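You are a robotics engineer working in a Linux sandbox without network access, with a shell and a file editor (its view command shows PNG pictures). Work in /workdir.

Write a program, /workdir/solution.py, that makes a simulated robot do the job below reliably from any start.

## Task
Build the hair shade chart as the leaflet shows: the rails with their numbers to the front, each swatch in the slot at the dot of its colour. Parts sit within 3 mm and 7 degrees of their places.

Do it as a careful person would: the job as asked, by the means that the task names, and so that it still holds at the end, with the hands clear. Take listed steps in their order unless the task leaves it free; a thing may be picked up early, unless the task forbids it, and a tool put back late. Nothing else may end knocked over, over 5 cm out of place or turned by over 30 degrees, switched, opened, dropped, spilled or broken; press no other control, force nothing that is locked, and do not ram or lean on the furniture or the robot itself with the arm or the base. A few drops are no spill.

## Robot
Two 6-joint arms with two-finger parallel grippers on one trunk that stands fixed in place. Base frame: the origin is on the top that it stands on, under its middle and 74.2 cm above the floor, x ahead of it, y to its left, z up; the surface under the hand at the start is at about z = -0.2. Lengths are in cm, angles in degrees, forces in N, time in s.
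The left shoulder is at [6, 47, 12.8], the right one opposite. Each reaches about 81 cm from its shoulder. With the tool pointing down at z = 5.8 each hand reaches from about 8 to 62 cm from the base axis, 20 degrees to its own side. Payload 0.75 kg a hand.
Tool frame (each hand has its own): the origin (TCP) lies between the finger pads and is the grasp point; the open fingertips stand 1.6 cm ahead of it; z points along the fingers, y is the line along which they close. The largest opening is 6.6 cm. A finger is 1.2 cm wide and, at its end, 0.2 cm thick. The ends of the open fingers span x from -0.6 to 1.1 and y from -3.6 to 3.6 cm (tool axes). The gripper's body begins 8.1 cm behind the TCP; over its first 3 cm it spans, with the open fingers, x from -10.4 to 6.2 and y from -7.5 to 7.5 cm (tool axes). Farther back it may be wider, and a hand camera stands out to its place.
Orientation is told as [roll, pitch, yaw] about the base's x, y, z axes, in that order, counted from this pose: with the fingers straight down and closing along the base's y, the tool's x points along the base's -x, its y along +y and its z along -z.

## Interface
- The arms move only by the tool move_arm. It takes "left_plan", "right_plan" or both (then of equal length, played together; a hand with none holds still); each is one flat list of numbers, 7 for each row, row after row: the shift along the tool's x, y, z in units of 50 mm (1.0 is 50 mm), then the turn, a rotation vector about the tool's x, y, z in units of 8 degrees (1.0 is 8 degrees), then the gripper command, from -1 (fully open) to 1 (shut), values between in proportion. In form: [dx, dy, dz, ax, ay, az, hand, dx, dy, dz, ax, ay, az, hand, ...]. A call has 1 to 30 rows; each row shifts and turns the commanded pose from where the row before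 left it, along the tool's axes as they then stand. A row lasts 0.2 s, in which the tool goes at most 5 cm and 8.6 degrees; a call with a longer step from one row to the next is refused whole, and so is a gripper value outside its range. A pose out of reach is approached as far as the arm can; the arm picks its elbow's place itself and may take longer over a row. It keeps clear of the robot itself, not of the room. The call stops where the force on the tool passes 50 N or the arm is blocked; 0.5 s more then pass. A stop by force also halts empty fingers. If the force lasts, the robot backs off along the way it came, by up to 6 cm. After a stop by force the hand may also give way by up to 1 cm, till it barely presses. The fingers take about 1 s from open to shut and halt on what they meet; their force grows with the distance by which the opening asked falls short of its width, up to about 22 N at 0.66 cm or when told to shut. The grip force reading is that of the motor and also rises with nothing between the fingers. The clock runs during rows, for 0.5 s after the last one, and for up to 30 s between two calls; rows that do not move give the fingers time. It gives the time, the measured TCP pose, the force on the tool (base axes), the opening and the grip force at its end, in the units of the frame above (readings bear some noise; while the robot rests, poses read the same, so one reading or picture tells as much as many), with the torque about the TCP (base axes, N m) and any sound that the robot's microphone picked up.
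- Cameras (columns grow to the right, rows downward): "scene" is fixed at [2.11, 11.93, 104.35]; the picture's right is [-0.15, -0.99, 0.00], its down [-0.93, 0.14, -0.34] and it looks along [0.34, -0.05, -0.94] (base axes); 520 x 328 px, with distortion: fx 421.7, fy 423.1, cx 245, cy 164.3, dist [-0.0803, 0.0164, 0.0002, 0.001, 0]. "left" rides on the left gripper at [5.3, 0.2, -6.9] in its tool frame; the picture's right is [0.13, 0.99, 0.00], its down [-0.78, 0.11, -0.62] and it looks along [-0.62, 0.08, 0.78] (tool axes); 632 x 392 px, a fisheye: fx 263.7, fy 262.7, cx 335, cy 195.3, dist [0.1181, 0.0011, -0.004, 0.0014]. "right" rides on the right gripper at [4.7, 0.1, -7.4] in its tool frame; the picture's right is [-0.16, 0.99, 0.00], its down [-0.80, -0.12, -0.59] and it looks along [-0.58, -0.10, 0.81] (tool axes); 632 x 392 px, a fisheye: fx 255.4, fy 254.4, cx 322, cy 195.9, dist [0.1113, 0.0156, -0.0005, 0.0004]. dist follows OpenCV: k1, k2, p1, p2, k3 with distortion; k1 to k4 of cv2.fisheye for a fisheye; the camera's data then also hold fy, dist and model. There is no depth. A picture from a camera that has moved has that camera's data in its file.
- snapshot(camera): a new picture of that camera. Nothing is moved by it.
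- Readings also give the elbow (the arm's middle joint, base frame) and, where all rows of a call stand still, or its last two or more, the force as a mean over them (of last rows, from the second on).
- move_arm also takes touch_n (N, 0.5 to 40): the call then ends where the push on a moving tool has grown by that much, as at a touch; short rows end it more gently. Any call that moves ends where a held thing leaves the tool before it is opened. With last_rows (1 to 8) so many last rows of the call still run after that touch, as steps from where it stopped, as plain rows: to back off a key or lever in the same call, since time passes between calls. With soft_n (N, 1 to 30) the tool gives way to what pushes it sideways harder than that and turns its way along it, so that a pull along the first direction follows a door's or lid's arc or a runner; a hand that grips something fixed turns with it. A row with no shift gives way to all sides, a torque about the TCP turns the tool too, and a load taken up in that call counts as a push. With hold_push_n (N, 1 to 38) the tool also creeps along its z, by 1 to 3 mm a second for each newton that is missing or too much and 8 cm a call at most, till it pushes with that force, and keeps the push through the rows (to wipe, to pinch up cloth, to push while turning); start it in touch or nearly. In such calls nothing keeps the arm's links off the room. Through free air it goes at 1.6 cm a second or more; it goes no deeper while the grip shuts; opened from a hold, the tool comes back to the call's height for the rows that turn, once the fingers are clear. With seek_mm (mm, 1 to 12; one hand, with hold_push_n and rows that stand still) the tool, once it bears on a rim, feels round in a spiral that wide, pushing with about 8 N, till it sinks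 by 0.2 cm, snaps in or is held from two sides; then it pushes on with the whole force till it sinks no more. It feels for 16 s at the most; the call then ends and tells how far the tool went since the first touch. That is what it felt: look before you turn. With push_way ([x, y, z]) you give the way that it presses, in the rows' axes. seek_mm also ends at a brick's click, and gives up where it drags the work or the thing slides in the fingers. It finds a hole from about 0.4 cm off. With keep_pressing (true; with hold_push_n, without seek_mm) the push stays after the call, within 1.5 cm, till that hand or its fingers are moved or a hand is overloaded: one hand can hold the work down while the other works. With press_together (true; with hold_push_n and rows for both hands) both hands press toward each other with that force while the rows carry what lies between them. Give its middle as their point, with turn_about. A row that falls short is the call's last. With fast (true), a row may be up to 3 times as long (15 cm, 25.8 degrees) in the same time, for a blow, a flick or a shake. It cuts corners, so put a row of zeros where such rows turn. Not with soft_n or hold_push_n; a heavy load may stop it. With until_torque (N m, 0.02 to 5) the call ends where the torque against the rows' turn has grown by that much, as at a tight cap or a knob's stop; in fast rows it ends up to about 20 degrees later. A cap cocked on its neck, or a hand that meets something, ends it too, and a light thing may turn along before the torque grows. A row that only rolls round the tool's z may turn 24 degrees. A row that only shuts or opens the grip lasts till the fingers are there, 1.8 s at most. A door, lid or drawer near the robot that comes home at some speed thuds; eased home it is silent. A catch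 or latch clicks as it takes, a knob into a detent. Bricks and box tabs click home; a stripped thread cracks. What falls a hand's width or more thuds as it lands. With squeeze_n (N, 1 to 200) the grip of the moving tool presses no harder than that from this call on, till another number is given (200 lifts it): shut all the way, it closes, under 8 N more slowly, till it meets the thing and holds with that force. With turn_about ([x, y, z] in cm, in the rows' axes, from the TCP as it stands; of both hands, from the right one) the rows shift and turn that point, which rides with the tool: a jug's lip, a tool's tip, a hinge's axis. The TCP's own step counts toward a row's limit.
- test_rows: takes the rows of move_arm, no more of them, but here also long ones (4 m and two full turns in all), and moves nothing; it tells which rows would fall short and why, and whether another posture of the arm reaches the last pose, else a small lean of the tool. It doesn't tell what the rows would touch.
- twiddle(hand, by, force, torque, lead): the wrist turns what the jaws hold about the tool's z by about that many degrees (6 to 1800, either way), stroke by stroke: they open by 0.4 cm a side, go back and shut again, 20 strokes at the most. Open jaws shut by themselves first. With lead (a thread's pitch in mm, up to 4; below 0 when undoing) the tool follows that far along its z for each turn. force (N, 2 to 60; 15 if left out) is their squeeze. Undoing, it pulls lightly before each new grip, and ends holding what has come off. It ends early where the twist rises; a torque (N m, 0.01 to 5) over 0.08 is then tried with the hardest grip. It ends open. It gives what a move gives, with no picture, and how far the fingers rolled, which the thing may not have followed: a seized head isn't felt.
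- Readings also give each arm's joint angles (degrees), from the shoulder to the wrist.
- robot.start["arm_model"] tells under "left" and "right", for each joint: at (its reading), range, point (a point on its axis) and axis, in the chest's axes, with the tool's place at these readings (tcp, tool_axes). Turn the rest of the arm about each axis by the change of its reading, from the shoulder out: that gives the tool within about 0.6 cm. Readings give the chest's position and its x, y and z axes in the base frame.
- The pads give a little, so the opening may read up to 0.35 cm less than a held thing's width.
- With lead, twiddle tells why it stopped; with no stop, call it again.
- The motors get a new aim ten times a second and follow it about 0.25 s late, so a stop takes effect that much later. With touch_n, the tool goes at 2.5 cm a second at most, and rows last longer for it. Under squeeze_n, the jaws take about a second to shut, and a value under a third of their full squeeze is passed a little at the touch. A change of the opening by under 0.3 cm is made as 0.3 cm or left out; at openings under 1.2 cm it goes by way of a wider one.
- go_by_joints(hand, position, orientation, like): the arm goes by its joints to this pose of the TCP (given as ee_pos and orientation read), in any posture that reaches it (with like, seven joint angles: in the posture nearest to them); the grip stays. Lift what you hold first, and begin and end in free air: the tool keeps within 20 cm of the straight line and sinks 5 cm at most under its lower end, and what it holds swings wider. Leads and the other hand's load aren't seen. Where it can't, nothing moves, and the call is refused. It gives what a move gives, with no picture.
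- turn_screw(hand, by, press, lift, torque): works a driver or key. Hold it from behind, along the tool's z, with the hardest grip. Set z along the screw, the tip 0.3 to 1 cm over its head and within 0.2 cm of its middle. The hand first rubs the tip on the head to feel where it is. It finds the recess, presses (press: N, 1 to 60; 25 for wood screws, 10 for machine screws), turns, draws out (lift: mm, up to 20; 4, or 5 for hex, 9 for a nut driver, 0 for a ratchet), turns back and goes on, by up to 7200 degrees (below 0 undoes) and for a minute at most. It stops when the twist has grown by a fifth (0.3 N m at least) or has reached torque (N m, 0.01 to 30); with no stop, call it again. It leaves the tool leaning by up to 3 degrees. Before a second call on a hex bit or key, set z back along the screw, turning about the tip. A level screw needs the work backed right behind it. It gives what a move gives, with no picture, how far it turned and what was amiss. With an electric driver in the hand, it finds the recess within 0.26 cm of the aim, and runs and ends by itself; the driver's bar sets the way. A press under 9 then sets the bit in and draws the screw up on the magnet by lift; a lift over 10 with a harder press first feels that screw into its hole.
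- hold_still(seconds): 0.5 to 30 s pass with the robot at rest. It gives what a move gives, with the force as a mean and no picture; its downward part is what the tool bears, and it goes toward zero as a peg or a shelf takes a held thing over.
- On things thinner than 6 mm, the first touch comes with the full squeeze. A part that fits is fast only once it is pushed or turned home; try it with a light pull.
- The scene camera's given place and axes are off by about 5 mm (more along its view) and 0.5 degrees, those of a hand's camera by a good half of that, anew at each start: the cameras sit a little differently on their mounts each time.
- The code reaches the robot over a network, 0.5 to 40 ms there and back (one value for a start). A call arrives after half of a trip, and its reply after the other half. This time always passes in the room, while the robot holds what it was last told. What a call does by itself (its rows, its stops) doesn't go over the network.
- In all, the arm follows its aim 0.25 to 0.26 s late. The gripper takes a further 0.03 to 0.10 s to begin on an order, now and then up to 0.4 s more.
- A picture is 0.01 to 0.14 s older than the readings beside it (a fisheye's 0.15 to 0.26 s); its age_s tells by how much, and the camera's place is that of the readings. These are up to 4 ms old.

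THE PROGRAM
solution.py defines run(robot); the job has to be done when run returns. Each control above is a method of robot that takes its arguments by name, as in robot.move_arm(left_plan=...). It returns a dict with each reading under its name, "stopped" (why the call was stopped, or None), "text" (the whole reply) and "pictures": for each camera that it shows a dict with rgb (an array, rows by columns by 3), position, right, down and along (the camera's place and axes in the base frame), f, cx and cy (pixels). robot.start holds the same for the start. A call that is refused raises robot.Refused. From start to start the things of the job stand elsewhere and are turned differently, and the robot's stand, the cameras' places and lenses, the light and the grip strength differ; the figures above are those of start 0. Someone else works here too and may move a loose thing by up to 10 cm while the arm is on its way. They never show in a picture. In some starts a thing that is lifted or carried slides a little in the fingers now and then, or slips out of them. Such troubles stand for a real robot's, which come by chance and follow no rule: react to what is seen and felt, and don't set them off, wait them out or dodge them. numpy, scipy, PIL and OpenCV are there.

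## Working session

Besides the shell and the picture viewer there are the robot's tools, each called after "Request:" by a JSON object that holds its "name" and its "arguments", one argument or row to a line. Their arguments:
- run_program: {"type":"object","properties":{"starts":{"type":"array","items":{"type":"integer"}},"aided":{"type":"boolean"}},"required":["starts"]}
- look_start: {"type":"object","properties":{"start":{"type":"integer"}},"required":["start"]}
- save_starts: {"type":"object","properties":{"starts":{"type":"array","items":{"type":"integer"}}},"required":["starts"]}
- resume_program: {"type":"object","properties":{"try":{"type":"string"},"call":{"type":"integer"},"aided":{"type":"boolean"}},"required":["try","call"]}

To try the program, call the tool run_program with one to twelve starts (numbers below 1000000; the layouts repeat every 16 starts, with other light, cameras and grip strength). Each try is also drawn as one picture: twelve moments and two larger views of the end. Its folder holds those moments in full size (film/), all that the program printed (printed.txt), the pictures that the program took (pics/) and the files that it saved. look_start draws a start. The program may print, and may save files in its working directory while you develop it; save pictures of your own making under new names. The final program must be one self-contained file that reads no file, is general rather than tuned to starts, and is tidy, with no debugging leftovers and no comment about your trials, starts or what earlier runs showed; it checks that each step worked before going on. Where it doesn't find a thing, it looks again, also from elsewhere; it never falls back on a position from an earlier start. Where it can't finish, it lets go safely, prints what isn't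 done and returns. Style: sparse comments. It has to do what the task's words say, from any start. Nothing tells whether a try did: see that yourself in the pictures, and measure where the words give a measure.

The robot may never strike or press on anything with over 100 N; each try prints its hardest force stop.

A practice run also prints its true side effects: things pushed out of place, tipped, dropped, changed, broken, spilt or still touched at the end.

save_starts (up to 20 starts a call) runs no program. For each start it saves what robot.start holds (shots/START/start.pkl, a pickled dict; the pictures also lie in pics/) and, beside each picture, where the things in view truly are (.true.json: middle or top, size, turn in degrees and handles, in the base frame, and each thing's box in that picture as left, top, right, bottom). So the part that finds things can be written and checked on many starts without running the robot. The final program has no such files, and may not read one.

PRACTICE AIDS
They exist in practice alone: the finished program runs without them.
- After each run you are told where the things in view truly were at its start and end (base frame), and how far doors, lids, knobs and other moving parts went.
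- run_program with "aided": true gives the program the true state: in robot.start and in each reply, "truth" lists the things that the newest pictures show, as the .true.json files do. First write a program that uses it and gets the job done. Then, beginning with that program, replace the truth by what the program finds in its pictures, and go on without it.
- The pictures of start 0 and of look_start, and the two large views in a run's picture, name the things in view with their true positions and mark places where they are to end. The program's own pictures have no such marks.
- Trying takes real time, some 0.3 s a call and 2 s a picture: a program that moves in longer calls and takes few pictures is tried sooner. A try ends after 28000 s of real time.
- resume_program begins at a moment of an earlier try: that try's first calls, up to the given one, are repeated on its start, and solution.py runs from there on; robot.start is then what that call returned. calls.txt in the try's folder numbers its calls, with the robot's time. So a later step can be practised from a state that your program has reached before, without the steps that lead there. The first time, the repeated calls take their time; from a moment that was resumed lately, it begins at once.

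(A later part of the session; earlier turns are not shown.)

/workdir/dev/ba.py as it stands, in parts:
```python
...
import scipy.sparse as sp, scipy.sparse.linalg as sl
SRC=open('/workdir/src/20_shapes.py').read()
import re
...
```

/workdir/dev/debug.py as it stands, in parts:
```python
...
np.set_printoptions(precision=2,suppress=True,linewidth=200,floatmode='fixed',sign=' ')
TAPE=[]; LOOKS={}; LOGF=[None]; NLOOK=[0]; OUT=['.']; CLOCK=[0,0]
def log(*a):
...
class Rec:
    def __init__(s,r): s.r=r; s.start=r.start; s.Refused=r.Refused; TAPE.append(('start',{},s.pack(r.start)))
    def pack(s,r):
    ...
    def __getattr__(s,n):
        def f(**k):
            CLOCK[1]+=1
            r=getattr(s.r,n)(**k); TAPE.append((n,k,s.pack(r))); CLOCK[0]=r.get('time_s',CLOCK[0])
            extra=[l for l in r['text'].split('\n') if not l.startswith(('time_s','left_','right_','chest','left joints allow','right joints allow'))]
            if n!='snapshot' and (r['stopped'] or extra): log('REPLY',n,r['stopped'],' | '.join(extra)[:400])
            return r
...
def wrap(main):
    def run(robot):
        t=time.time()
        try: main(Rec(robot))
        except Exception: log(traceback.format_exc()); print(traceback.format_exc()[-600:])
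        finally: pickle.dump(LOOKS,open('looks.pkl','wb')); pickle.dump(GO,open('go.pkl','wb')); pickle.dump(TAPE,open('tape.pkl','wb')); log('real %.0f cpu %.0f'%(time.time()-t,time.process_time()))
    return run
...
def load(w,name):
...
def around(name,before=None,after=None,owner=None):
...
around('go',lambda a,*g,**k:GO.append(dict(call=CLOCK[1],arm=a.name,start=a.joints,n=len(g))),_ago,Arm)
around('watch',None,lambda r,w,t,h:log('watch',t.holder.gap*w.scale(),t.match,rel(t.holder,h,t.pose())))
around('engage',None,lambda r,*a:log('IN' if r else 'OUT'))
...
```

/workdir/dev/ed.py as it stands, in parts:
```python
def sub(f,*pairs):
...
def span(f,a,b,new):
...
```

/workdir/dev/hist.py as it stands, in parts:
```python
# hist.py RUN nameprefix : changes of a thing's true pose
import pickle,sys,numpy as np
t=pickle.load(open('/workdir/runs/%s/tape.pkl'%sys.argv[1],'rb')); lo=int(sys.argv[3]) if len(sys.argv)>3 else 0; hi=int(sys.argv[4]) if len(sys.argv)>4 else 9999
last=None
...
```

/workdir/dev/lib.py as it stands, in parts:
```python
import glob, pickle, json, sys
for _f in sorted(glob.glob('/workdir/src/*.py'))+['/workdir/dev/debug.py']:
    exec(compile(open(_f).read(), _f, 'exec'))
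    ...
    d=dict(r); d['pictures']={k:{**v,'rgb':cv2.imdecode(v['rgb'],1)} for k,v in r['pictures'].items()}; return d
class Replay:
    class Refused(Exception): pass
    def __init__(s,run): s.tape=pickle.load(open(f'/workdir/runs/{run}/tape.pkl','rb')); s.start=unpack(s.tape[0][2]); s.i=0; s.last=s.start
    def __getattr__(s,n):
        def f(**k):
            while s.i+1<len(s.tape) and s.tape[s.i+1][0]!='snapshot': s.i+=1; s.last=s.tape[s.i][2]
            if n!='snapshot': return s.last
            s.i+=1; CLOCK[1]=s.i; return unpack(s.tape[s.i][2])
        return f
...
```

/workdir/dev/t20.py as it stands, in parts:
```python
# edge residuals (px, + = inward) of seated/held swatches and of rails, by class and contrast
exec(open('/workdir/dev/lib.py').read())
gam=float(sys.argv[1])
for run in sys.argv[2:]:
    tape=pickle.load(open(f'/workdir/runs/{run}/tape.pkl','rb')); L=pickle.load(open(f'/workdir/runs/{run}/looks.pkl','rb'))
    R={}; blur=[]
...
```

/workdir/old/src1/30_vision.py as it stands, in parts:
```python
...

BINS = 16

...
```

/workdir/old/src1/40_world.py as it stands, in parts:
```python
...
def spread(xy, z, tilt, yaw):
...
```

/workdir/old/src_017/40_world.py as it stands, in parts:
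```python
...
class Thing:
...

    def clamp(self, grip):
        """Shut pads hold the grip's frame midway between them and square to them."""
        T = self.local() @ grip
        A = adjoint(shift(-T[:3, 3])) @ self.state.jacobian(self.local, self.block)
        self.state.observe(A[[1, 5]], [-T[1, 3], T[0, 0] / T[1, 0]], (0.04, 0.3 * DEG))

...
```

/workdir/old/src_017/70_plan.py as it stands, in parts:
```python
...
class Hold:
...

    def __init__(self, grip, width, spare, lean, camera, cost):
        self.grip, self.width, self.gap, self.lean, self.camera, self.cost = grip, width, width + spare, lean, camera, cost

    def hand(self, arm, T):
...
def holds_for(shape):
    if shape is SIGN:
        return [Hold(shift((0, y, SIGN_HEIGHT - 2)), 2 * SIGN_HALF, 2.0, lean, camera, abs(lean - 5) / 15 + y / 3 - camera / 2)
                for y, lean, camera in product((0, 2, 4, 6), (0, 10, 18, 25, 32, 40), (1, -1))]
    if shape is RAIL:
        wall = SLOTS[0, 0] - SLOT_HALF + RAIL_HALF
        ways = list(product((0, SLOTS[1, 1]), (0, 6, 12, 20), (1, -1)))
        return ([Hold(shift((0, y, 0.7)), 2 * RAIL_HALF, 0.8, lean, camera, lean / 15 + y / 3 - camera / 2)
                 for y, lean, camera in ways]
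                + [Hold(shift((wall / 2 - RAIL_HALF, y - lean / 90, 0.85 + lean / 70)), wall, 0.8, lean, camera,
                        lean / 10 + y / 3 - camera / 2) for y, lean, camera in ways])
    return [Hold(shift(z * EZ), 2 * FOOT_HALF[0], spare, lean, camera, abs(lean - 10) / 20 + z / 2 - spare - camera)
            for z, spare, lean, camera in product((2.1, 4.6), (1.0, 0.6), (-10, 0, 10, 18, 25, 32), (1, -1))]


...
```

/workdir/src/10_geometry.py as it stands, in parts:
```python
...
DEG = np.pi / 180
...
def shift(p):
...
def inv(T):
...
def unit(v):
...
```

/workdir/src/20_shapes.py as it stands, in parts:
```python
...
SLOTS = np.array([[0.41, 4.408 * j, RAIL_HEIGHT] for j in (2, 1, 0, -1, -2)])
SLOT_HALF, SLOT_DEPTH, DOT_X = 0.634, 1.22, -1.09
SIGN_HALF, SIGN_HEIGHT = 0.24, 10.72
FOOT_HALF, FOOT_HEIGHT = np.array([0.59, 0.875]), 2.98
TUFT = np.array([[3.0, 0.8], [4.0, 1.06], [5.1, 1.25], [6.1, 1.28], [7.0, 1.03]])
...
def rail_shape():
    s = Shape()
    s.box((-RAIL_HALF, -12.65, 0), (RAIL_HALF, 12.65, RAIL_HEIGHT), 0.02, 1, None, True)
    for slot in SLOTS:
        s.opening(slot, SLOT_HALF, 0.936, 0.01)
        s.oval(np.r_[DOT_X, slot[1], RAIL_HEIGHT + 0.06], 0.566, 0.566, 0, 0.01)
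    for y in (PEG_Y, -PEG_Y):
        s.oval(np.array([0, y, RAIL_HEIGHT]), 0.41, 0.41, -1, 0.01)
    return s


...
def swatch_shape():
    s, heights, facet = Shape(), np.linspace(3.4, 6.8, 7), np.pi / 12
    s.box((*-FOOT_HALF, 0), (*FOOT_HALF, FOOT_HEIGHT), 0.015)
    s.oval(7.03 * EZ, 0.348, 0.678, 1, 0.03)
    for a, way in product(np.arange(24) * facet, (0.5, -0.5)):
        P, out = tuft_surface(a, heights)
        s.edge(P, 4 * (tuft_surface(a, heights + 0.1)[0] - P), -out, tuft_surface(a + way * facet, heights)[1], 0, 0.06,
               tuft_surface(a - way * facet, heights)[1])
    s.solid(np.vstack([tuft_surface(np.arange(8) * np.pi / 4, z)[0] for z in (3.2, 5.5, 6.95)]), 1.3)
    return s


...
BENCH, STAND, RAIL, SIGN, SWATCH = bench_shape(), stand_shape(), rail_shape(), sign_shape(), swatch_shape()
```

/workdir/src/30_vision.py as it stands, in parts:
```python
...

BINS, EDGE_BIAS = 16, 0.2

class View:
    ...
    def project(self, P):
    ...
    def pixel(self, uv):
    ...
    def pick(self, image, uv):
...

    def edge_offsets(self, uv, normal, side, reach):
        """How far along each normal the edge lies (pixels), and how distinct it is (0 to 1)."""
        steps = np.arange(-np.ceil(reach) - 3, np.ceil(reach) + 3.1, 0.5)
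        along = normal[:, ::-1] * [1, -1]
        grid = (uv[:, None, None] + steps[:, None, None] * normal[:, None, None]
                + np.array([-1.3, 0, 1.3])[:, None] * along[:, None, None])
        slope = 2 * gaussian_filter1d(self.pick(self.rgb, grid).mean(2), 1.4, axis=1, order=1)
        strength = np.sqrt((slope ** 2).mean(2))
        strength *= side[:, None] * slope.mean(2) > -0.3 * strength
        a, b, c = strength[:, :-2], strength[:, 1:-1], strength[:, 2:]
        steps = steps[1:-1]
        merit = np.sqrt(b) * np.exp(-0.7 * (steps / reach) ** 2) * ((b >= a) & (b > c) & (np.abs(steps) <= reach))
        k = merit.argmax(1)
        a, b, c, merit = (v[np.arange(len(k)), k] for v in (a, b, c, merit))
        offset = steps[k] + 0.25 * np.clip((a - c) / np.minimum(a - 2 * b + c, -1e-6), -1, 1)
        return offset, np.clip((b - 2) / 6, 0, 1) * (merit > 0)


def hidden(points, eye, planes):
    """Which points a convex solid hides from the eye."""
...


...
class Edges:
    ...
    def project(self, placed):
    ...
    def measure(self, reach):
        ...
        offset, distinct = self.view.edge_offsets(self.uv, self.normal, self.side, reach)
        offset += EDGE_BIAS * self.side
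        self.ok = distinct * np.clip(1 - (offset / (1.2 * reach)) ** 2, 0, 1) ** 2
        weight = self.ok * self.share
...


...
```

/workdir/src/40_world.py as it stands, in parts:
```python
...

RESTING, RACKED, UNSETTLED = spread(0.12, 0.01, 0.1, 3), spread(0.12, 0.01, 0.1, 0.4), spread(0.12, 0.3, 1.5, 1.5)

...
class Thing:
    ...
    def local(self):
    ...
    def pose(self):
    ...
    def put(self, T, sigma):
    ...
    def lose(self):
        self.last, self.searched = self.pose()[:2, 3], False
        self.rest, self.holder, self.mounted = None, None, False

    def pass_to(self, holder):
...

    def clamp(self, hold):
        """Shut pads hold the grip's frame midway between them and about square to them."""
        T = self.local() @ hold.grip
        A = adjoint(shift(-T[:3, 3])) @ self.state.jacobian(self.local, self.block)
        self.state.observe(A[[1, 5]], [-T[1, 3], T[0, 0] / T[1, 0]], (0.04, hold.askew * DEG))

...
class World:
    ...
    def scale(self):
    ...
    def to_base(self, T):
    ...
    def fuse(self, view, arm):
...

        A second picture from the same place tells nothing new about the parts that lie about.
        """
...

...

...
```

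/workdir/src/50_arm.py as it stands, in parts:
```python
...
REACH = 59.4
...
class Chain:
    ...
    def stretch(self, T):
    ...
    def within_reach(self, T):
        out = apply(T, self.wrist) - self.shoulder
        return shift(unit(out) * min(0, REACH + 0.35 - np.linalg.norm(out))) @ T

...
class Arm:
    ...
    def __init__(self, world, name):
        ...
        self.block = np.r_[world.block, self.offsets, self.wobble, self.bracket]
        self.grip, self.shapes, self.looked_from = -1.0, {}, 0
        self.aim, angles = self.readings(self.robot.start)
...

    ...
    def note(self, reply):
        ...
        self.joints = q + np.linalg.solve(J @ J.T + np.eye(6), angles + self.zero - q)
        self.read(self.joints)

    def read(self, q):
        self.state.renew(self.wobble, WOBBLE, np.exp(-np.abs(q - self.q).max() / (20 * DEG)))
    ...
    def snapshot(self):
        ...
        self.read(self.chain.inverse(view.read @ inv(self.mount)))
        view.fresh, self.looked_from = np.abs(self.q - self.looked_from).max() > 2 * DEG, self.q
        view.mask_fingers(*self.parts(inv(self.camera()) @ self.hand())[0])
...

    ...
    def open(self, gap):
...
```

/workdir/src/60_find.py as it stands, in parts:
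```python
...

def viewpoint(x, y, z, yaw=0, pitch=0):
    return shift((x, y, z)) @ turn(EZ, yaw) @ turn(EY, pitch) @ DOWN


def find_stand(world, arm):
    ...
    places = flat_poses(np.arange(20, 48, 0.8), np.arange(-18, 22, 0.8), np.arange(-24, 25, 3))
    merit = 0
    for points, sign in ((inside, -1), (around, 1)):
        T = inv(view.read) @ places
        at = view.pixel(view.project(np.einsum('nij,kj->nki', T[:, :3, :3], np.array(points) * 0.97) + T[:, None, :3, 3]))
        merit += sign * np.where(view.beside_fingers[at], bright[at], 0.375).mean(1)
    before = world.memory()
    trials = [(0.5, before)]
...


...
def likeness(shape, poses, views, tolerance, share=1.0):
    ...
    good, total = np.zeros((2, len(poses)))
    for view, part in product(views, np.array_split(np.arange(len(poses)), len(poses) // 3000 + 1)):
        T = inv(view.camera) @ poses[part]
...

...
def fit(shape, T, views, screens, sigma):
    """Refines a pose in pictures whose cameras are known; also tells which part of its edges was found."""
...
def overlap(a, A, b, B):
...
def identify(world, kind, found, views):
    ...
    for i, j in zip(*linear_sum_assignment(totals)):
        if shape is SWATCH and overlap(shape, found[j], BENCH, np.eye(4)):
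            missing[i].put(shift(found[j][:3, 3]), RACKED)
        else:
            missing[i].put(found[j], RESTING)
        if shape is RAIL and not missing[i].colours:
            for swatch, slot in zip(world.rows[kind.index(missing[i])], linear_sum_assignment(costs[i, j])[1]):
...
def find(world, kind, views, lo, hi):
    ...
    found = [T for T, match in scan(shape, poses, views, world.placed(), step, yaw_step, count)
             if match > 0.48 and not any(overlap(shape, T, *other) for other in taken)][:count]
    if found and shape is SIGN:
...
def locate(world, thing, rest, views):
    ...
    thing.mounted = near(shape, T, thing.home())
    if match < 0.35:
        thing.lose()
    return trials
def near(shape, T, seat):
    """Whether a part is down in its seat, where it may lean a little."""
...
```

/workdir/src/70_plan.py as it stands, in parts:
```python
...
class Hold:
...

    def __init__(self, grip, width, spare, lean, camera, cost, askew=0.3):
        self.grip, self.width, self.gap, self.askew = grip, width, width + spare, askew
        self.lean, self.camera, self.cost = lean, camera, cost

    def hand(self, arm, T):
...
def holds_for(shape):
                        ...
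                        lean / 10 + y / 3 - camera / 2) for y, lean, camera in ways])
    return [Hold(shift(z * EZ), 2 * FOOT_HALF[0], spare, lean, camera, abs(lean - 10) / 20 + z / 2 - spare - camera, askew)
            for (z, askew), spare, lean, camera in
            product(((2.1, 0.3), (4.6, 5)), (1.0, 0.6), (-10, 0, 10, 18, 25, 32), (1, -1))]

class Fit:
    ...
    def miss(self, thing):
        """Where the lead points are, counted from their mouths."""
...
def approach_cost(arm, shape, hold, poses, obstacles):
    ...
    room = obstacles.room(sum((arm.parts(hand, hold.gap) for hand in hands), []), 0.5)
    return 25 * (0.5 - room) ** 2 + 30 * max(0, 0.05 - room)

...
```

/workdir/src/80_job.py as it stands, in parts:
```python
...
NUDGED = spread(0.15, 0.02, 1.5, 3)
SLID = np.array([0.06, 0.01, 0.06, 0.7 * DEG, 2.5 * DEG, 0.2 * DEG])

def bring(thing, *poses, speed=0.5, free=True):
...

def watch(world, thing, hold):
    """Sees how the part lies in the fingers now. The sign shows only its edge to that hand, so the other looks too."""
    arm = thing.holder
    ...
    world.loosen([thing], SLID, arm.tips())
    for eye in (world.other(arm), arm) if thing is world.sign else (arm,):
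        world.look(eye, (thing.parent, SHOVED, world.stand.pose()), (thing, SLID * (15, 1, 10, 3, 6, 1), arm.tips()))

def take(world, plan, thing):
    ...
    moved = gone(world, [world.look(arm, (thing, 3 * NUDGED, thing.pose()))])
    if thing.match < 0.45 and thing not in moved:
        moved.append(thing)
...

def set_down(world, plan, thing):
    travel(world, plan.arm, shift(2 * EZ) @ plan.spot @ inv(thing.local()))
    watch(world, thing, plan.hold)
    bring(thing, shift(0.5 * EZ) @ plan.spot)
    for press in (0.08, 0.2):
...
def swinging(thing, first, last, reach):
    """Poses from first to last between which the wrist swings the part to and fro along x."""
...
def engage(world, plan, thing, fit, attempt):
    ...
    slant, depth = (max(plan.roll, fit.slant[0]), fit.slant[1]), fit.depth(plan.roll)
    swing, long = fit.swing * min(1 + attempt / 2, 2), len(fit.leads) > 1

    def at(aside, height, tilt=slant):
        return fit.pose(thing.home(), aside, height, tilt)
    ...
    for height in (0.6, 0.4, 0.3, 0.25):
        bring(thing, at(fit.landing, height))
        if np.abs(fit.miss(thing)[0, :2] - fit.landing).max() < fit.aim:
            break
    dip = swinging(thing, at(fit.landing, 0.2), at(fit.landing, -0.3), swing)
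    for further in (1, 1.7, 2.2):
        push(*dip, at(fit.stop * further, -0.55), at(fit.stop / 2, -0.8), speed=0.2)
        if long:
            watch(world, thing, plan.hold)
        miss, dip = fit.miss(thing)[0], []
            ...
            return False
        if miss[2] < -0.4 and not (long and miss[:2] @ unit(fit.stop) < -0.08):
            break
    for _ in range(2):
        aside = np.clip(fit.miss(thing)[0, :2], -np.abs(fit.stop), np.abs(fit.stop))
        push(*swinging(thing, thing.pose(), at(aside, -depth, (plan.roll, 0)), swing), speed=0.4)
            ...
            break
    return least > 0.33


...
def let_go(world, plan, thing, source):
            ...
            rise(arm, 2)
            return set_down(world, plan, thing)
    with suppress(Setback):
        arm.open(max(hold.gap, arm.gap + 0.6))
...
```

View /workdir/tmp/v.png

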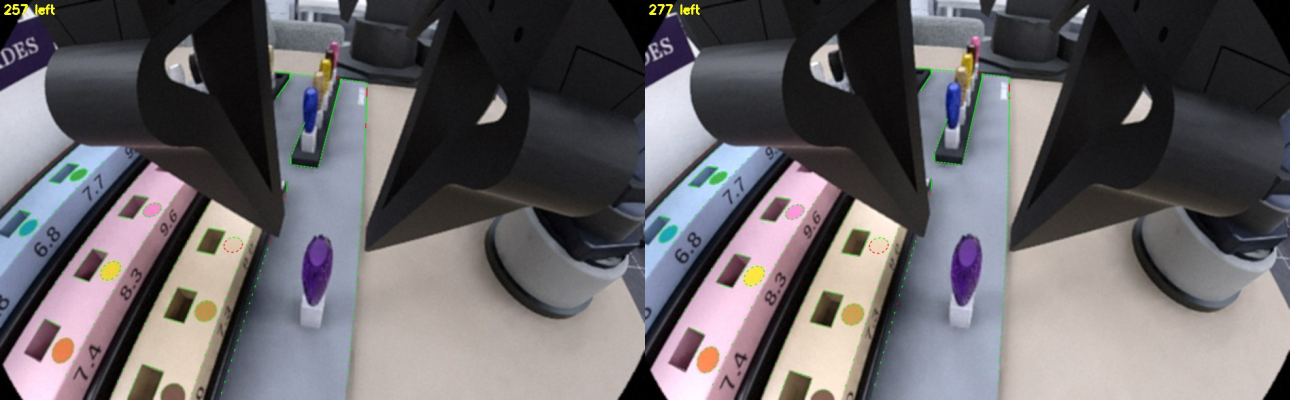

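```bash
cd /workdir && export OMP_NUM_THREADS=1 && cat > tmp/e.py <<'E'
exec(open('/workdir/dev/ed.py').read())
sub('src/20_shapes.py',
("SLOT_HALF, SLOT_DEPTH, DOT_X = 0.634,","POCKETS = np.array([(x, 4.82 * j - 28.67, 0) for x in (-8.21, 0.31, 8.84) for j in range(-2, 3)])\nSLOT_HALF, SLOT_DEPTH, DOT_X = 0.638,"),
("np.array([0.59, 0.875])","np.array([0.587, 0.878])"),
("0.566, 0.566","0.595, 0.595"),("0.348, 0.678","0.358, 0.69"))
sub('src/30_vision.py',
("BINS, EDGE_BIAS = 16, 0.2","BINS = 16"),
("            offset += EDGE_BIAS * self.side\n"[4:],""))
span('src/30_vision.py','    def edge_offsets','def hidden','''    def edge_offsets(self, uv, normal, side, reach):
        """How far along each normal the edge lies (pixels, told in linear light), and how distinct it is (0 to 1)."""
        steps = np.arange(-np.ceil(reach) - 3.5, np.ceil(reach) + 3.6, 0.5)
        along = normal[:, ::-1] * [1, -1]
        profile = self.pick(self.rgb, uv[:, None, None] + steps[:, None, None] * normal[:, None, None]
                            + np.array([-1.3, 0, 1.3])[:, None] * along[:, None, None]).mean(2)
        slope, linear = (2 * gaussian_filter1d(p, 1.4, axis=1, order=1) for p in (profile, profile ** 2.2))
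        strength = np.sqrt((slope ** 2).mean(2))
        strength *= side[:, None] * slope.mean(2) > -0.3 * strength
        peak = (strength >= np.roll(strength, 1, 1)) & (strength > np.roll(strength, -1, 1)) & (np.abs(steps) <= reach)
        i, k = np.arange(len(uv)), (np.sqrt(strength) * np.exp(-0.7 * (steps / reach) ** 2) * peak).argmax(1)
        a, b, c = (np.log((linear[i, k + d] ** 2).sum(1) + 1) for d in (-2, 0, 2))
        offset = steps[k] + np.clip(0.5 * (a - c) / np.minimum(a - 2 * b + c, -0.2), -0.8, 0.8)
        return offset, np.clip((strength[i, k] - 2) / 6, 0, 1) * peak[i, k]


''')
sub('src/40_world.py',
("spread(0.12, 0.01, 0.1, 0.4)","spread(0.04, 0.01, 0.1, 0.4)"),
("A second picture from the same place tells","A further picture from a hand that has not moved tells"),
('''    def clamp(self, hold):
        """Shut pads hold the grip's frame midway between them and about square to them."""
        T = self.local() @ hold.grip
''','''    def clamp(self, grip):
        """Shut pads hold the grip's frame midway between them and square to them."""
        T = self.local() @ grip
'''),("hold.askew * DEG","0.3 * DEG"))
sub('src/50_arm.py',
("self.grip, self.shapes, self.looked_from = -1.0, {}, 0","self.grip, self.shapes, self.moved = -1.0, {}, True"),
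("view.fresh, self.looked_from = np.abs(self.q - self.looked_from).max() > 2 * DEG, self.q","view.fresh, self.moved = self.moved, False"),
("        self.read(self.joints)\n","        self.read(self.joints)\n        self.moved = True\n"),
("""        return shift(unit(out) * min(0, REACH + 0.35 - np.linalg.norm(out))) @ T""",
"""        return shift(unit(out * (1, 1, 0)) * min(0, np.sqrt((REACH + 0.35) ** 2 - out[2] ** 2) - np.hypot(*out[:2]))) @ T"""))
sub('src/60_find.py',
("""        if shape is SWATCH and overlap(shape, found[j], BENCH, np.eye(4)):
            missing[i].put(shift(found[j][:3, 3]), RACKED)
        else:
            missing[i].put(found[j], RESTING)
""","""        pocket = [shift(p) for p in POCKETS if near(shape, found[j], shift(p))]
        missing[i].put(*((pocket[0], RACKED) if pocket else (found[j], RESTING)))
"""),
("len(poses) // 3000 + 1","len(poses) // 400 + 1"),
("""    merit = 0
    for points, sign in ((inside, -1), (around, 1)):
        T = inv(view.read) @ places
        at = view.pixel(view.project(np.einsum('nij,kj->nki', T[:, :3, :3], np.array(points) * 0.97) + T[:, None, :3, 3]))
        merit += sign * np.where(view.beside_fingers[at], bright[at], 0.375).mean(1)
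""","""    T, merit = (inv(view.read) @ places)[:, :3], 0
    for points, sign in ((inside, -1), (around, 1)):
        for point in points:
            at = view.pixel(view.project(T @ (*point, world.scale())))
            merit += sign * np.where(view.beside_fingers[at], bright[at], 0.375) / len(points)
"""),
("if match > 0.48 and not","if match > least_match(shape) and not"),
("    if match < 0.35:\n","    if match < least_match(shape) - 0.1:\n"),
("def viewpoint(",'''def least_match(shape):
    """A rail also matches fairly well where it is off by one slot."""
    return 0.48 if shape is SWATCH else 0.72


def viewpoint('''))
sub('src/70_plan.py',
("""lean, camera, cost, askew=0.3):
        self.grip, self.width, self.gap, self.askew = grip, width, width + spare, askew
        self.lean, self.camera, self.cost = lean, camera, cost
""","""lean, camera, cost):
        self.grip, self.width, self.gap, self.lean, self.camera, self.cost = grip, width, width + spare, lean, camera, cost
"""),
("""z / 2 - spare - camera, askew)
            for (z, askew), spare, lean, camera in
            product(((2.1, 0.3), (4.6, 5)), (1.0, 0.6), (-10, 0, 10, 18, 25, 32), (1, -1))]""",
"""z / 2 - spare - camera)
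            for z, spare, lean, camera in product((2.1, 4.6), (1.0, 0.6), (-10, 0, 10, 18, 25, 32), (1, -1))]"""),
("""    return 25 * (0.5 - room) ** 2 + 30 * max(0, 0.05 - room)""",
"""    stretched = max(0, arm.chain.stretch(arm.world.to_base(hands[len(poses) - 1])) - REACH + (2.5 if shape is SIGN else 1))
    return 25 * (0.5 - room) ** 2 + 30 * max(0, 0.05 - room) + stretched ** 2"""))
sub('src/80_job.py',
("SLID = np.array([0.06, 0.01, 0.06,","SLID = np.array([0.04, 0.01, 0.04,"),
("SLID * (15, 1, 10, 3, 6, 1)","SLID * (20, 1, 15, 3, 6, 1)"),
('''def watch(world, thing, hold):
    """Sees how the part lies in the fingers now. The sign shows only its edge to that hand, so the other looks too."""''',
'''def watch(world, thing, hold, both=False):
    """Sees, from that hand or from both, how the part lies in the fingers now."""'''),
("if thing is world.sign else (arm,):","if both else (arm,):"),
("thing.match < 0.45 and","thing.match < least_match(thing.shape) and"),
("""    swing, long = fit.swing * min(1 + attempt / 2, 2), len(fit.leads) > 1
""","""    swing, long = fit.swing * min(1 + attempt / 2, 2), len(fit.leads) > 1
    landing, stop = min(1 + attempt / 4, 1.5) * np.array([fit.landing, fit.stop])
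"""),
("""        bring(thing, at(fit.landing, height))
        if np.abs(fit.miss(thing)[0, :2] - fit.landing).max() < fit.aim:
            break
    dip = swinging(thing, at(fit.landing, 0.2), at(fit.landing, -0.3), swing)
""","""        bring(thing, at(landing, height))
        off = np.abs(fit.miss(thing)[0, :2] - landing).max()
        if off < fit.aim:
            break
    if off > 0.45:
        return False
    dip = swinging(thing, at(landing, 0.2), at(landing, -0.3), swing)
"""),
("at(fit.stop * further, -0.55), at(fit.stop / 2, -0.8)","at(stop * further, -0.55), at(stop / 2, -0.8)"),
("""        if long:
            watch(world, thing, plan.hold)""","""        if long:
            watch(world, thing, plan.hold, thing is world.sign)"""),
("unit(fit.stop)","unit(stop)"),("-np.abs(fit.stop), np.abs(fit.stop)","-np.abs(stop), np.abs(stop)"),
("""        watch(world, thing, plan.hold)
        least =""","""        watch(world, thing, plan.hold, thing is world.sign or attempt > 0)
        least ="""),
("    return least > 0.33\n","    return least > 0.33 and (np.abs(fit.miss(thing)[:, :2]) < (0.5, 0.7)).all()\n"),
("""        watch(world, thing, plan.hold)
        if thing.shape is SWATCH and""","""        watch(world, thing, plan.hold, thing is world.sign or attempt > 0)
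        if thing.shape is SWATCH and"""),
("""            return set_down(world, plan, thing)
""","""            set_down(world, plan, thing)
            return thing.lose()
"""))
sub('src/40_world.py',
("""        self.last, self.searched = self.pose()[:2, 3], False
        self.rest, self.holder, self.mounted = None, None, False
""","""        if self.rest is not None:
            self.last = self.pose()[:2, 3]
        self.rest, self.holder, self.mounted, self.searched = None, None, False, False
"""))
sub('dev/debug.py',
("around('watch',None,lambda r,w,t,h:","around('watch',None,lambda r,w,t,h,*a:"),
("TAPE=[];","TAPE=[]; TAPEF=[];"),
("TAPE.append(('start',{},s.pack(r.start)))","TAPEF.append(open('tape.pkl','wb')); s.keep(('start',{},s.pack(r.start)))\n    def keep(s,x): pickle.dump(x,TAPEF[-1]); TAPEF[-1].flush(); TAPE[:]=TAPE[-5:]+[x]"),
("TAPE.append((n,k,s.pack(r)))","s.keep((n,k,s.pack(r)))"),
(" pickle.dump(TAPE,open('tape.pkl','wb'));",""),
("log('real %.0f cpu %.0f'%(time.time()-t,time.process_time()))","log('real %.0f cpu %.0f mb %d'%(time.time()-t,time.process_time(),__import__('resource').getrusage(0).ru_maxrss/1024))"))
sub('dev/lib.py',("class Replay:","""def read_tape(run):
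    f=open(f'/workdir/runs/{run}/tape.pkl','rb'); out=[]
    try:
        while True: out.append(pickle.load(f))
    except Exception: return out[0] if isinstance(out[0],list) else out
class Replay:"""),("s.tape=pickle.load(open(f'/workdir/runs/{run}/tape.pkl','rb'))","s.tape=read_tape(run)"))
sub('dev/hist.py',("import pickle,sys,numpy as np","exec(open('/workdir/dev/lib.py').read())"),("pickle.load(open('/workdir/runs/%s/tape.pkl'%sys.argv[1],'rb'))","read_tape(sys.argv[1])"))
sub('dev/t20.py',("pickle.load(open(f'/workdir/runs/{run}/tape.pkl','rb'))","read_tape(run)"))
E
python3 tmp/e.py; cat dev/retrack.py | head -40; (python3 dev/t20.py 1 018_start{100,105,106} & python3 dev/t17.py tmp/col1.pkl 016_start{0,1,4,11} 018_start{105,107}; wait)
```

```text
exec(open('/workdir/dev/lib.py').read())
def retrack(run,upto=9999,hook=None):
    rep=Replay(run); w=load(World(rep),'/workdir/runs/%s/w31.pkl'%run); N={t.name:t for t in w.things}; R=[]
    for op,a,*r in pickle.load(open('/workdir/runs/%s/ops.pkl'%run,'rb')):
        if op=='note': getattr(w,a).note(rep.tape[r[0]][2])
        elif op=='loosen': w.loosen([N[x] for x in a],*r)
        elif op=='put': N[a].put(N[a].home() if r[0] is None else r[0],r[1])
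        elif op=='pass_to': N[a].pass_to(getattr(w,r[0]))
        elif op=='clamp': N[a].clamp(r[0])
        elif op=='look':
            for t,m in zip(w.things,r[1]): t.mounted=m
            rep.i=r[0]-1
            if r[0]>=upto: return w,getattr(w,a)
            v=_look(w,getattr(w,a)); fam=w.family(w.stand)
            if hook: hook(w,v,r[0])
            R.append((r[0],sum(t.match*t.seen for t in fam),sum(t.seen for t in fam),w.stand.match*w.stand.seen,w.stand.seen,*tw(w.stand.pose())[[0,1,5]]))
    R=np.array(R); m=(R[:,1]+6)/(R[:,2]+8)
    print(run,'%.3f stand %.3f'%(R[:,1].sum()/R[:,2].sum(),R[:,3].sum()/R[:,4].sum()),np.percentile(m,[0,5,25]),R[m<.6,0].astype(int),R[-1,5:],np.abs(np.diff(R[:,5:],axis=0)).max(0))
if __name__=='__main__' and sys.argv[0].endswith('retrack.py'):
    for run in sys.argv[1:]: retrack(run)
018_start100 Hfootx+ 0.04 Hoval+ 0.09 Htuft+ 0.34 Htuft- -0.50 dot+ -0.11 dot- -0.17 rfootx+ 0.22 rfootx- 0.15 roval+ 0.01 rtuft+ -0.09 rtuft- -0.47 slotx- -0.08
018_start105 Hfootx+ 0.08 Hoval+ 0.14 Htuft+ 1.01 Htuft- -0.56 dot+ 0.01 dot- -0.10 rfootx+ 0.28 rfootx- 0.27 roval+ 0.05 rtuft+ 0.19 rtuft- -0.43 slotx- -0.04
018_start106 Hfootx+ 0.06 Hoval+ 0.13 Htuft+ 0.80 Htuft- -0.41 dot+ -0.09 dot- -0.13 rfootx+ 0.28 rfootx- 0.30 roval+ 0.03 rtuft+ -0.02 rtuft- -0.40 slotx- -0.06
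016_start0 (0.94 0.00) (0.94 0.00) (0.75 0.34) 0.78 gold yellow
016_start1 (0.95 0.29) (0.93 0.00) (0.59 0.32) 0.63 gold orange
016_start4 (0.94 0.00) (0.91 0.00) (0.65 0.38) 0.80 black brown
016_start11 (0.93 0.00) (0.93 0.00) (0.65 0.35) 0.74 black brown
018_start105 (0.92 0.00) (0.93 0.00) (0.69 0.32) 0.64 red orange
018_start107 (0.92 0.00) (0.93 0.00) (0.65 0.34) 0.92 orange yellow
```

```bash
cd /workdir && ls && ls src dev && wc -l src/*.py && cat src/10_geometry.py src/20_shapes.py
```

```text
dev
old
pics
runs
shots
solution.py
src
start0
tmp
w103.pkl
w105.pkl
w115.pkl
w117.pkl
w120.pkl
w125.pkl
w127.pkl
w133.pkl
w134.pkl
w135.pkl
w138.pkl
w142.pkl
w145.pkl
w153.pkl
w155.pkl
w157.pkl
w158.pkl
w160.pkl
w165.pkl
w169.pkl
w172.pkl
w175.pkl
w179.pkl
w183.pkl
w184.pkl
w187.pkl
w190.pkl
w191.pkl
w196.pkl
w198.pkl
w202.pkl
w203.pkl
w208.pkl
w209.pkl
w212.pkl
w213.pkl
w217.pkl
w223.pkl
w228.pkl
w231.pkl
w233.pkl
w235.pkl
w241.pkl
w250.pkl
w252.pkl
w253.pkl
w263.pkl
w270.pkl
w271.pkl
w272.pkl
w284.pkl
w287.pkl
w290.pkl
w293.pkl
w294.pkl
w298.pkl
w303.pkl
w306.pkl
w309.pkl
w31.pkl
w312.pkl
w315.pkl
w322.pkl
w323.pkl
w327.pkl
w332.pkl
w334.pkl
w342.pkl
w343.pkl
w345.pkl
w348.pkl
w350.pkl
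w351.pkl
w362.pkl
w363.pkl
w369.pkl
w370.pkl
w372.pkl
w382.pkl
w383.pkl
w391.pkl
w392.pkl
w400.pkl
w403.pkl
w409.pkl
w410.pkl
w411.pkl
w421.pkl
w428.pkl
w429.pkl
w434.pkl
w442.pkl
w445.pkl
w462.pkl
w465.pkl
w481.pkl
w486.pkl
w505.pkl
w525.pkl
w54.pkl
w57.pkl
w63.pkl
w76.pkl
w79.pkl
w82.pkl
w83.pkl
w95.pkl
w98.pkl
w99.pkl
dev:
ba.py
ba_par.py
crop.py
debug.py
ed.py
hist.py
lg.sh
lib.py
mem.py
mk.sh
retrack.py
smoke.py
sum.py
t1.py
t10.py
t11.py
t12.py
t13.py
t14.py
t15.py
t16.py
t17.py
t18.py
t19.py
t2.py
t20.py
t3.py
t4.py
t5.py
t6.py
t7.py
t8.py
t9.py
tr.py
v.py
x1.py
x2.py
x3.py
x4.py

src:
10_geometry.py
20_shapes.py
30_vision.py
40_world.py
50_arm.py
60_find.py
70_plan.py
75_look.py
80_job.py
   94 src/10_geometry.py
  174 src/20_shapes.py
  185 src/30_vision.py
  211 src/40_world.py
  188 src/50_arm.py
  210 src/60_find.py
  168 src/70_plan.py
   79 src/75_look.py
  247 src/80_job.py
 1556 total
"""Builds the hair shade chart: the header sign, the three rails, then the swatches from the back row to the front.

The arms' readings are too coarse for the fits, so the hand cameras match edge models of all the parts, and one
Kalman filter keeps the parts' poses together with the errors of the arms. Lengths are in cm.
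"""
import time
from contextlib import suppress
from itertools import combinations, product

import cv2
import numpy as np
from scipy.ndimage import gaussian_filter1d
from scipy.optimize import linear_sum_assignment
from scipy.spatial import ConvexHull
from scipy.spatial.transform import Rotation

DEG = np.pi / 180
EX, EY, EZ = np.eye(3)
RANDOM = np.random.default_rng(0)


class Setback(Exception):
    """A step did not work."""


# ---------------------------------------------------------------- poses

def pose(R=None, p=(0, 0, 0)):
    T = np.eye(4)
    T[:3, 3] = p
    if R is not None:
        T[:3, :3] = R
    return T


def shift(p):
    return pose(None, p)


def turn(axis, degrees):
    return pose(cv2.Rodrigues(axis * degrees * DEG)[0])


def about_y(a):
    return np.array([[np.cos(a), 0, np.sin(a)], [0, 1, 0], [-np.sin(a), 0, np.cos(a)]])


def about_z(a):
    return np.array([[np.cos(a), -np.sin(a), 0], [np.sin(a), np.cos(a), 0], [0, 0, 1]])


def inv(T):
    return pose(T[:3, :3].T, -T[:3, :3].T @ T[:3, 3])


def apply(T, P):
    return np.asarray(P, float) @ T[:3, :3].T + T[:3, 3]


def scaled(T, factor):
    return pose(T[:3, :3], T[:3, 3] * factor)


def from_twist(x):
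    return pose(cv2.Rodrigues(x[3:])[0], x[:3])


def to_twist(T):
    return np.r_[T[:3, 3], Rotation.from_matrix(T[:3, :3]).as_rotvec()]


def adjoint(T):
    R, A = T[:3, :3], np.zeros((6, 6))
    A[:3, :3] = A[3:, 3:] = R
    A[:3, 3:] = np.cross(T[:3, 3], R.T).T
    return A


def unit(v):
    return v / (np.linalg.norm(v, axis=-1, keepdims=True) + 1e-12)


def yaw_of(T):
    return np.arctan2(-T[0, 1], T[1, 1]) / DEG


def tilt_of(T):
    return np.arccos(np.clip(T[2, 2], -1, 1)) / DEG


def spread(xy, z, tilt, yaw):
    return np.array([xy, xy, z, tilt * DEG, tilt * DEG, yaw * DEG])


# ---------------------------------------------------------------- the kit at its nominal size, and the hand
# Chart frame: origin on the mat under the stand's middle dot, x to the back, y to the left.

STEP_PITCH, STEP_TOPS = 5.02, (1.32, 3.34, 5.35)
GROOVE, GROOVE_DEPTH = np.array([8.6, 0, 6.86]), 1.66
PEG_Y, PEG_HEIGHT = 11.53, 1.23
RAIL_HALF, RAIL_HEIGHT = 1.887, 1.7
SLOTS = np.array([[0.41, 4.408 * j, RAIL_HEIGHT] for j in (2, 1, 0, -1, -2)])
POCKETS = np.array([(x, 4.82 * j - 28.67, 0) for x in (-8.21, 0.31, 8.84) for j in range(-2, 3)])
SLOT_HALF, SLOT_DEPTH, DOT_X = 0.638, 1.22, -1.09
SIGN_HALF, SIGN_HEIGHT = 0.24, 10.72
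FOOT_HALF, FOOT_HEIGHT = np.array([0.587, 0.878]), 2.98
TUFT = np.array([[3.0, 0.8], [4.0, 1.06], [5.1, 1.25], [6.1, 1.28], [7.0, 1.03]])
TIP = np.array([0.37, 0, 1.57])
DOWN = np.diag([-1.0, 1, -1, 1])


class Shape:
    """Edge samples and convex solids of a thing. An edge's side is 1 if the face is the brighter, -1 if the darker."""

    def __init__(self):
        self.rows, self.solids, self.frames = np.zeros((0, 18)), [], []

    def edge(self, P, tangent, inward, face, side, slack, beyond=(0, 0, 0)):
        columns = [P, tangent, inward, face, beyond, (side, slack, len(self.rows))]
        self.rows = np.vstack([self.rows, np.hstack([np.broadcast_to(c, (len(P), 3)) for c in columns])])

    def line(self, a, b, inward, face, side, slack, beyond=(0, 0, 0)):
        a, b = np.array(a, float), np.array(b, float)
        n = int(np.ceil(3 + np.linalg.norm(b - a) / 0.7))
        self.edge(np.linspace(a, b, n + 2)[1:-1], (b - a) / n, inward, face, side, slack, beyond)

    def oval(self, centre, rx, ry, side, slack, n=12):
        a = (np.arange(n) + 0.5) * 2 * np.pi / n
        out = np.c_[rx * np.cos(a), ry * np.sin(a), 0 * a]
        tangent = np.c_[-rx * np.sin(a), ry * np.cos(a), 0 * a] * 2 * np.pi / n
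        self.edge(centre + out, tangent, -unit(out), EZ, side, slack)

    def opening(self, centre, hx, hy, slack):
        for out, along in ((hx * EX, hy * EY), (-hx * EX, hy * EY), (hy * EY, hx * EX), (-hy * EY, hx * EX)):
            self.line(centre + out - along, centre + out + along, -unit(out), EZ, -1, slack)

    def solid(self, corners, pitch=0.5):
        """Keeps a convex solid as its planes and as points along its edges."""
        corners = np.array(corners, float)
        planes = ConvexHull(corners).equations
        planes = planes[np.unique(planes.round(4), axis=0, return_index=True)[1]]
        on = np.abs(corners @ planes[:, :3].T + planes[:, 3]) < 1e-6
        self.solids.append(planes)
        self.frames.append(np.vstack([corners] + [
            np.linspace(corners[i], corners[j], int(np.linalg.norm(corners[i] - corners[j]) / pitch) + 2)[1:-1]
            for i, j in combinations(range(len(corners)), 2) if (on[i] & on[j]).sum() > 1]))

    def block(self, lo, hi):
        self.solid(list(product(*zip(lo, hi))))

    def outline(self, lo, hi, slack, top=0, walls=0, creases=False):
        """The outline of a box; with creases, the whole rim of its top counts too."""
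        mid, half = np.add(lo, hi) / 2, np.subtract(hi, lo) / 2
        faces = [s * e for e in (EX, EY, EZ) for s in (1, -1)]
        for face, other in product(faces, faces):
            side = top if face[2] > 0 else walls
            if face @ other == 0 and side is not None:
                at, along = mid + half * (face + other), half * np.cross(face, other)
                self.line(at - along, at + along, -other, face, side, slack,
                          (0, 0, 0) if creases and face[2] > 0 else other)

    def box(self, lo, hi, *style):
        self.block(lo, hi)
        self.outline(lo, hi, *style)


def stand_shape():
    s, half = Shape(), 12.895
    xs, zs = (-7.455, -2.477, 2.534, 7.545, 9.66), (*STEP_TOPS, GROOVE[2])
    for i, z in enumerate(zs):
        s.block((xs[i], -half, 0), (xs[i + 1], half, z))
        for y in (half, -half):
            out = np.sign(y) * EY
            s.line((xs[i], y, z), (xs[i + 1], y, z), -out, EZ, -1, 0.04, out)
            s.line((xs[i], y, z), (xs[i], y, zs[i - 1] if i else 0), -out, -EX, -1, 0.04, out)
            s.line((xs[i], y, 0), (xs[i + 1], y, 0), EZ, out, -1, 0.06, -EZ)
    for i, z in enumerate(STEP_TOPS):
        x = (i - 1) * STEP_PITCH
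        s.oval(np.array([x, 0, z]), 0.79, 0.79, 1, 0.01, 16)
        for y in (PEG_Y, -PEG_Y):
            s.oval(np.array([x, y, z + PEG_HEIGHT]), 0.345, 0.345, 1, 0.03, 8)
            s.block((x - 0.3, y - 0.3, z), (x + 0.3, y + 0.3, z + PEG_HEIGHT + 0.25))
    s.line((xs[0], -half, 0), (xs[0], half, 0), EZ, -EX, -1, 0.06, -EZ)
    s.line((xs[0], -half, zs[0]), (xs[0], half, zs[0]), EX, EZ, -1, 0.04, -EX)
    s.line((xs[4], -half, zs[3]), (xs[4], half, zs[3]), -EX, EZ, -1, 0.04, EX)
    s.opening(GROOVE, 0.32, 10.1, 0.02)
    return s


def bench_shape():
    """The racks, the sign's holder, the room that the leaflet takes and the mat."""
    s = Shape()
    for x in (-8.2, 0.31, 8.83):
        s.box((x - 1.395, -40.47, 0), (x + 1.395, -16.89, 0.96), 0.05, -1, -1)
    s.box((10.85, 18.08, 0), (13.82, 40.06, 2.23), 0.06, -1, -1)
    s.solid([(x + 0.33 * z, y, z) for x, y, z in product((17, 19), (-30, 20), (0, 36))], 4)
    s.outline((-14.1, -42.9, -0.3), (15.66, 42.9, 0), 0.15, 0, None, True)
    return s


def rail_shape():
    s = Shape()
    s.box((-RAIL_HALF, -12.65, 0), (RAIL_HALF, 12.65, RAIL_HEIGHT), 0.02, 1, None, True)
    for slot in SLOTS:
        s.opening(slot, SLOT_HALF, 0.936, 0.01)
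        s.oval(np.r_[DOT_X, slot[1], RAIL_HEIGHT + 0.06], 0.595, 0.595, 0, 0.01)
    for y in (PEG_Y, -PEG_Y):
        s.oval(np.array([0, y, RAIL_HEIGHT]), 0.41, 0.41, -1, 0.01)
    return s


def sign_shape():
    s = Shape()
    s.box((-SIGN_HALF, -10, 0), (SIGN_HALF, 10, SIGN_HEIGHT), 0.02, 1, 0, True)
    s.line((-SIGN_HALF, -10, 7.47), (-SIGN_HALF, 10, 7.47), EZ, -EX, -1, 0.02)
    return s


def tuft_surface(a, z):
    """Points and normals on the tuft, by angle and height."""
    r, slope = np.interp(z, *TUFT.T), np.interp(z + 0.2, *TUFT.T) / 0.4 - np.interp(z - 0.2, *TUFT.T) / 0.4
    return (np.stack(np.broadcast_arrays(0.53 * r * np.cos(a), r * np.sin(a), z), -1),
            unit(np.stack(np.broadcast_arrays(np.cos(a) / 0.53, np.sin(a), -slope), -1)))


def swatch_shape():
    s, heights, facet = Shape(), np.linspace(3.4, 6.8, 7), np.pi / 12
    s.box((*-FOOT_HALF, 0), (*FOOT_HALF, FOOT_HEIGHT), 0.015)
    s.oval(7.03 * EZ, 0.358, 0.69, 1, 0.03)
    for a, way in product(np.arange(24) * facet, (0.5, -0.5)):
        P, out = tuft_surface(a, heights)
        s.edge(P, 4 * (tuft_surface(a, heights + 0.1)[0] - P), -out, tuft_surface(a + way * facet, heights)[1], 0, 0.06,
               tuft_surface(a - way * facet, heights)[1])
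    s.solid(np.vstack([tuft_surface(np.arange(8) * np.pi / 4, z)[0] for z in (3.2, 5.5, 6.95)]), 1.3)
    return s


def finger_shape(gap, scale):
    """Both fingers in the tool frame, with the outline of their ends."""
    s = Shape()
    for sign in (1, -1):
        def at(points):
            return (np.array(points) + [0, gap / 2, 0]) * [1, sign, 1] * scale
        near, far, far_root, outer, outer_root = at([(0.88, -0.02, 1.57), (-0.13, -0.02, 1.57), (-1.38, 0.33, -1.92),
                                                     (0.88, 0.1, 1.57), (1.37, 1.36, -1.08)])
        s.line(near, far, sign * EY, EX - EZ, -1, 0.01)
        s.line(far, far_root, sign * EY, EX - EZ, -1, 0.01)
        s.line(outer, outer_root, -EX, EX - EZ, -1, 0.03)
        sections = [list(product(*spans)) for spans in (
            ((-0.15, 0.9), (-0.02, 0.2), [1.6]), ((-2.0, 2.3), (0.42, 2.5), [-3.5]),
            ((-2.4, 3.2), (0.55, 2.7), [-5.2]), ((-2.0, 2.6), (0.6, 2.7), [-8.1]))]
        for lower, upper in zip(sections, sections[1:]):
            s.solid(at(lower + upper))
    return s


def body_shape(camera, scale):
    """The rest of the hand: slide, camera, bracket and wrist."""
    s = Shape()
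    for lo, hi in (((-2.0, -7.5, -11.2), (2.6, 7.5, -7.3)), (camera + (-2.5, -1.2, -2.5), camera + (1.4, 1.2, 0.2)),
                   ((-10.6, -2.4, -14.5), (-2.0, 2.4, -10.2)), ((-4, -4, -24), (4, 4, -11.2))):
        s.block(np.multiply(lo, scale), np.multiply(hi, scale))
    return s


BENCH, STAND, RAIL, SIGN, SWATCH = bench_shape(), stand_shape(), rail_shape(), sign_shape(), swatch_shape()
```

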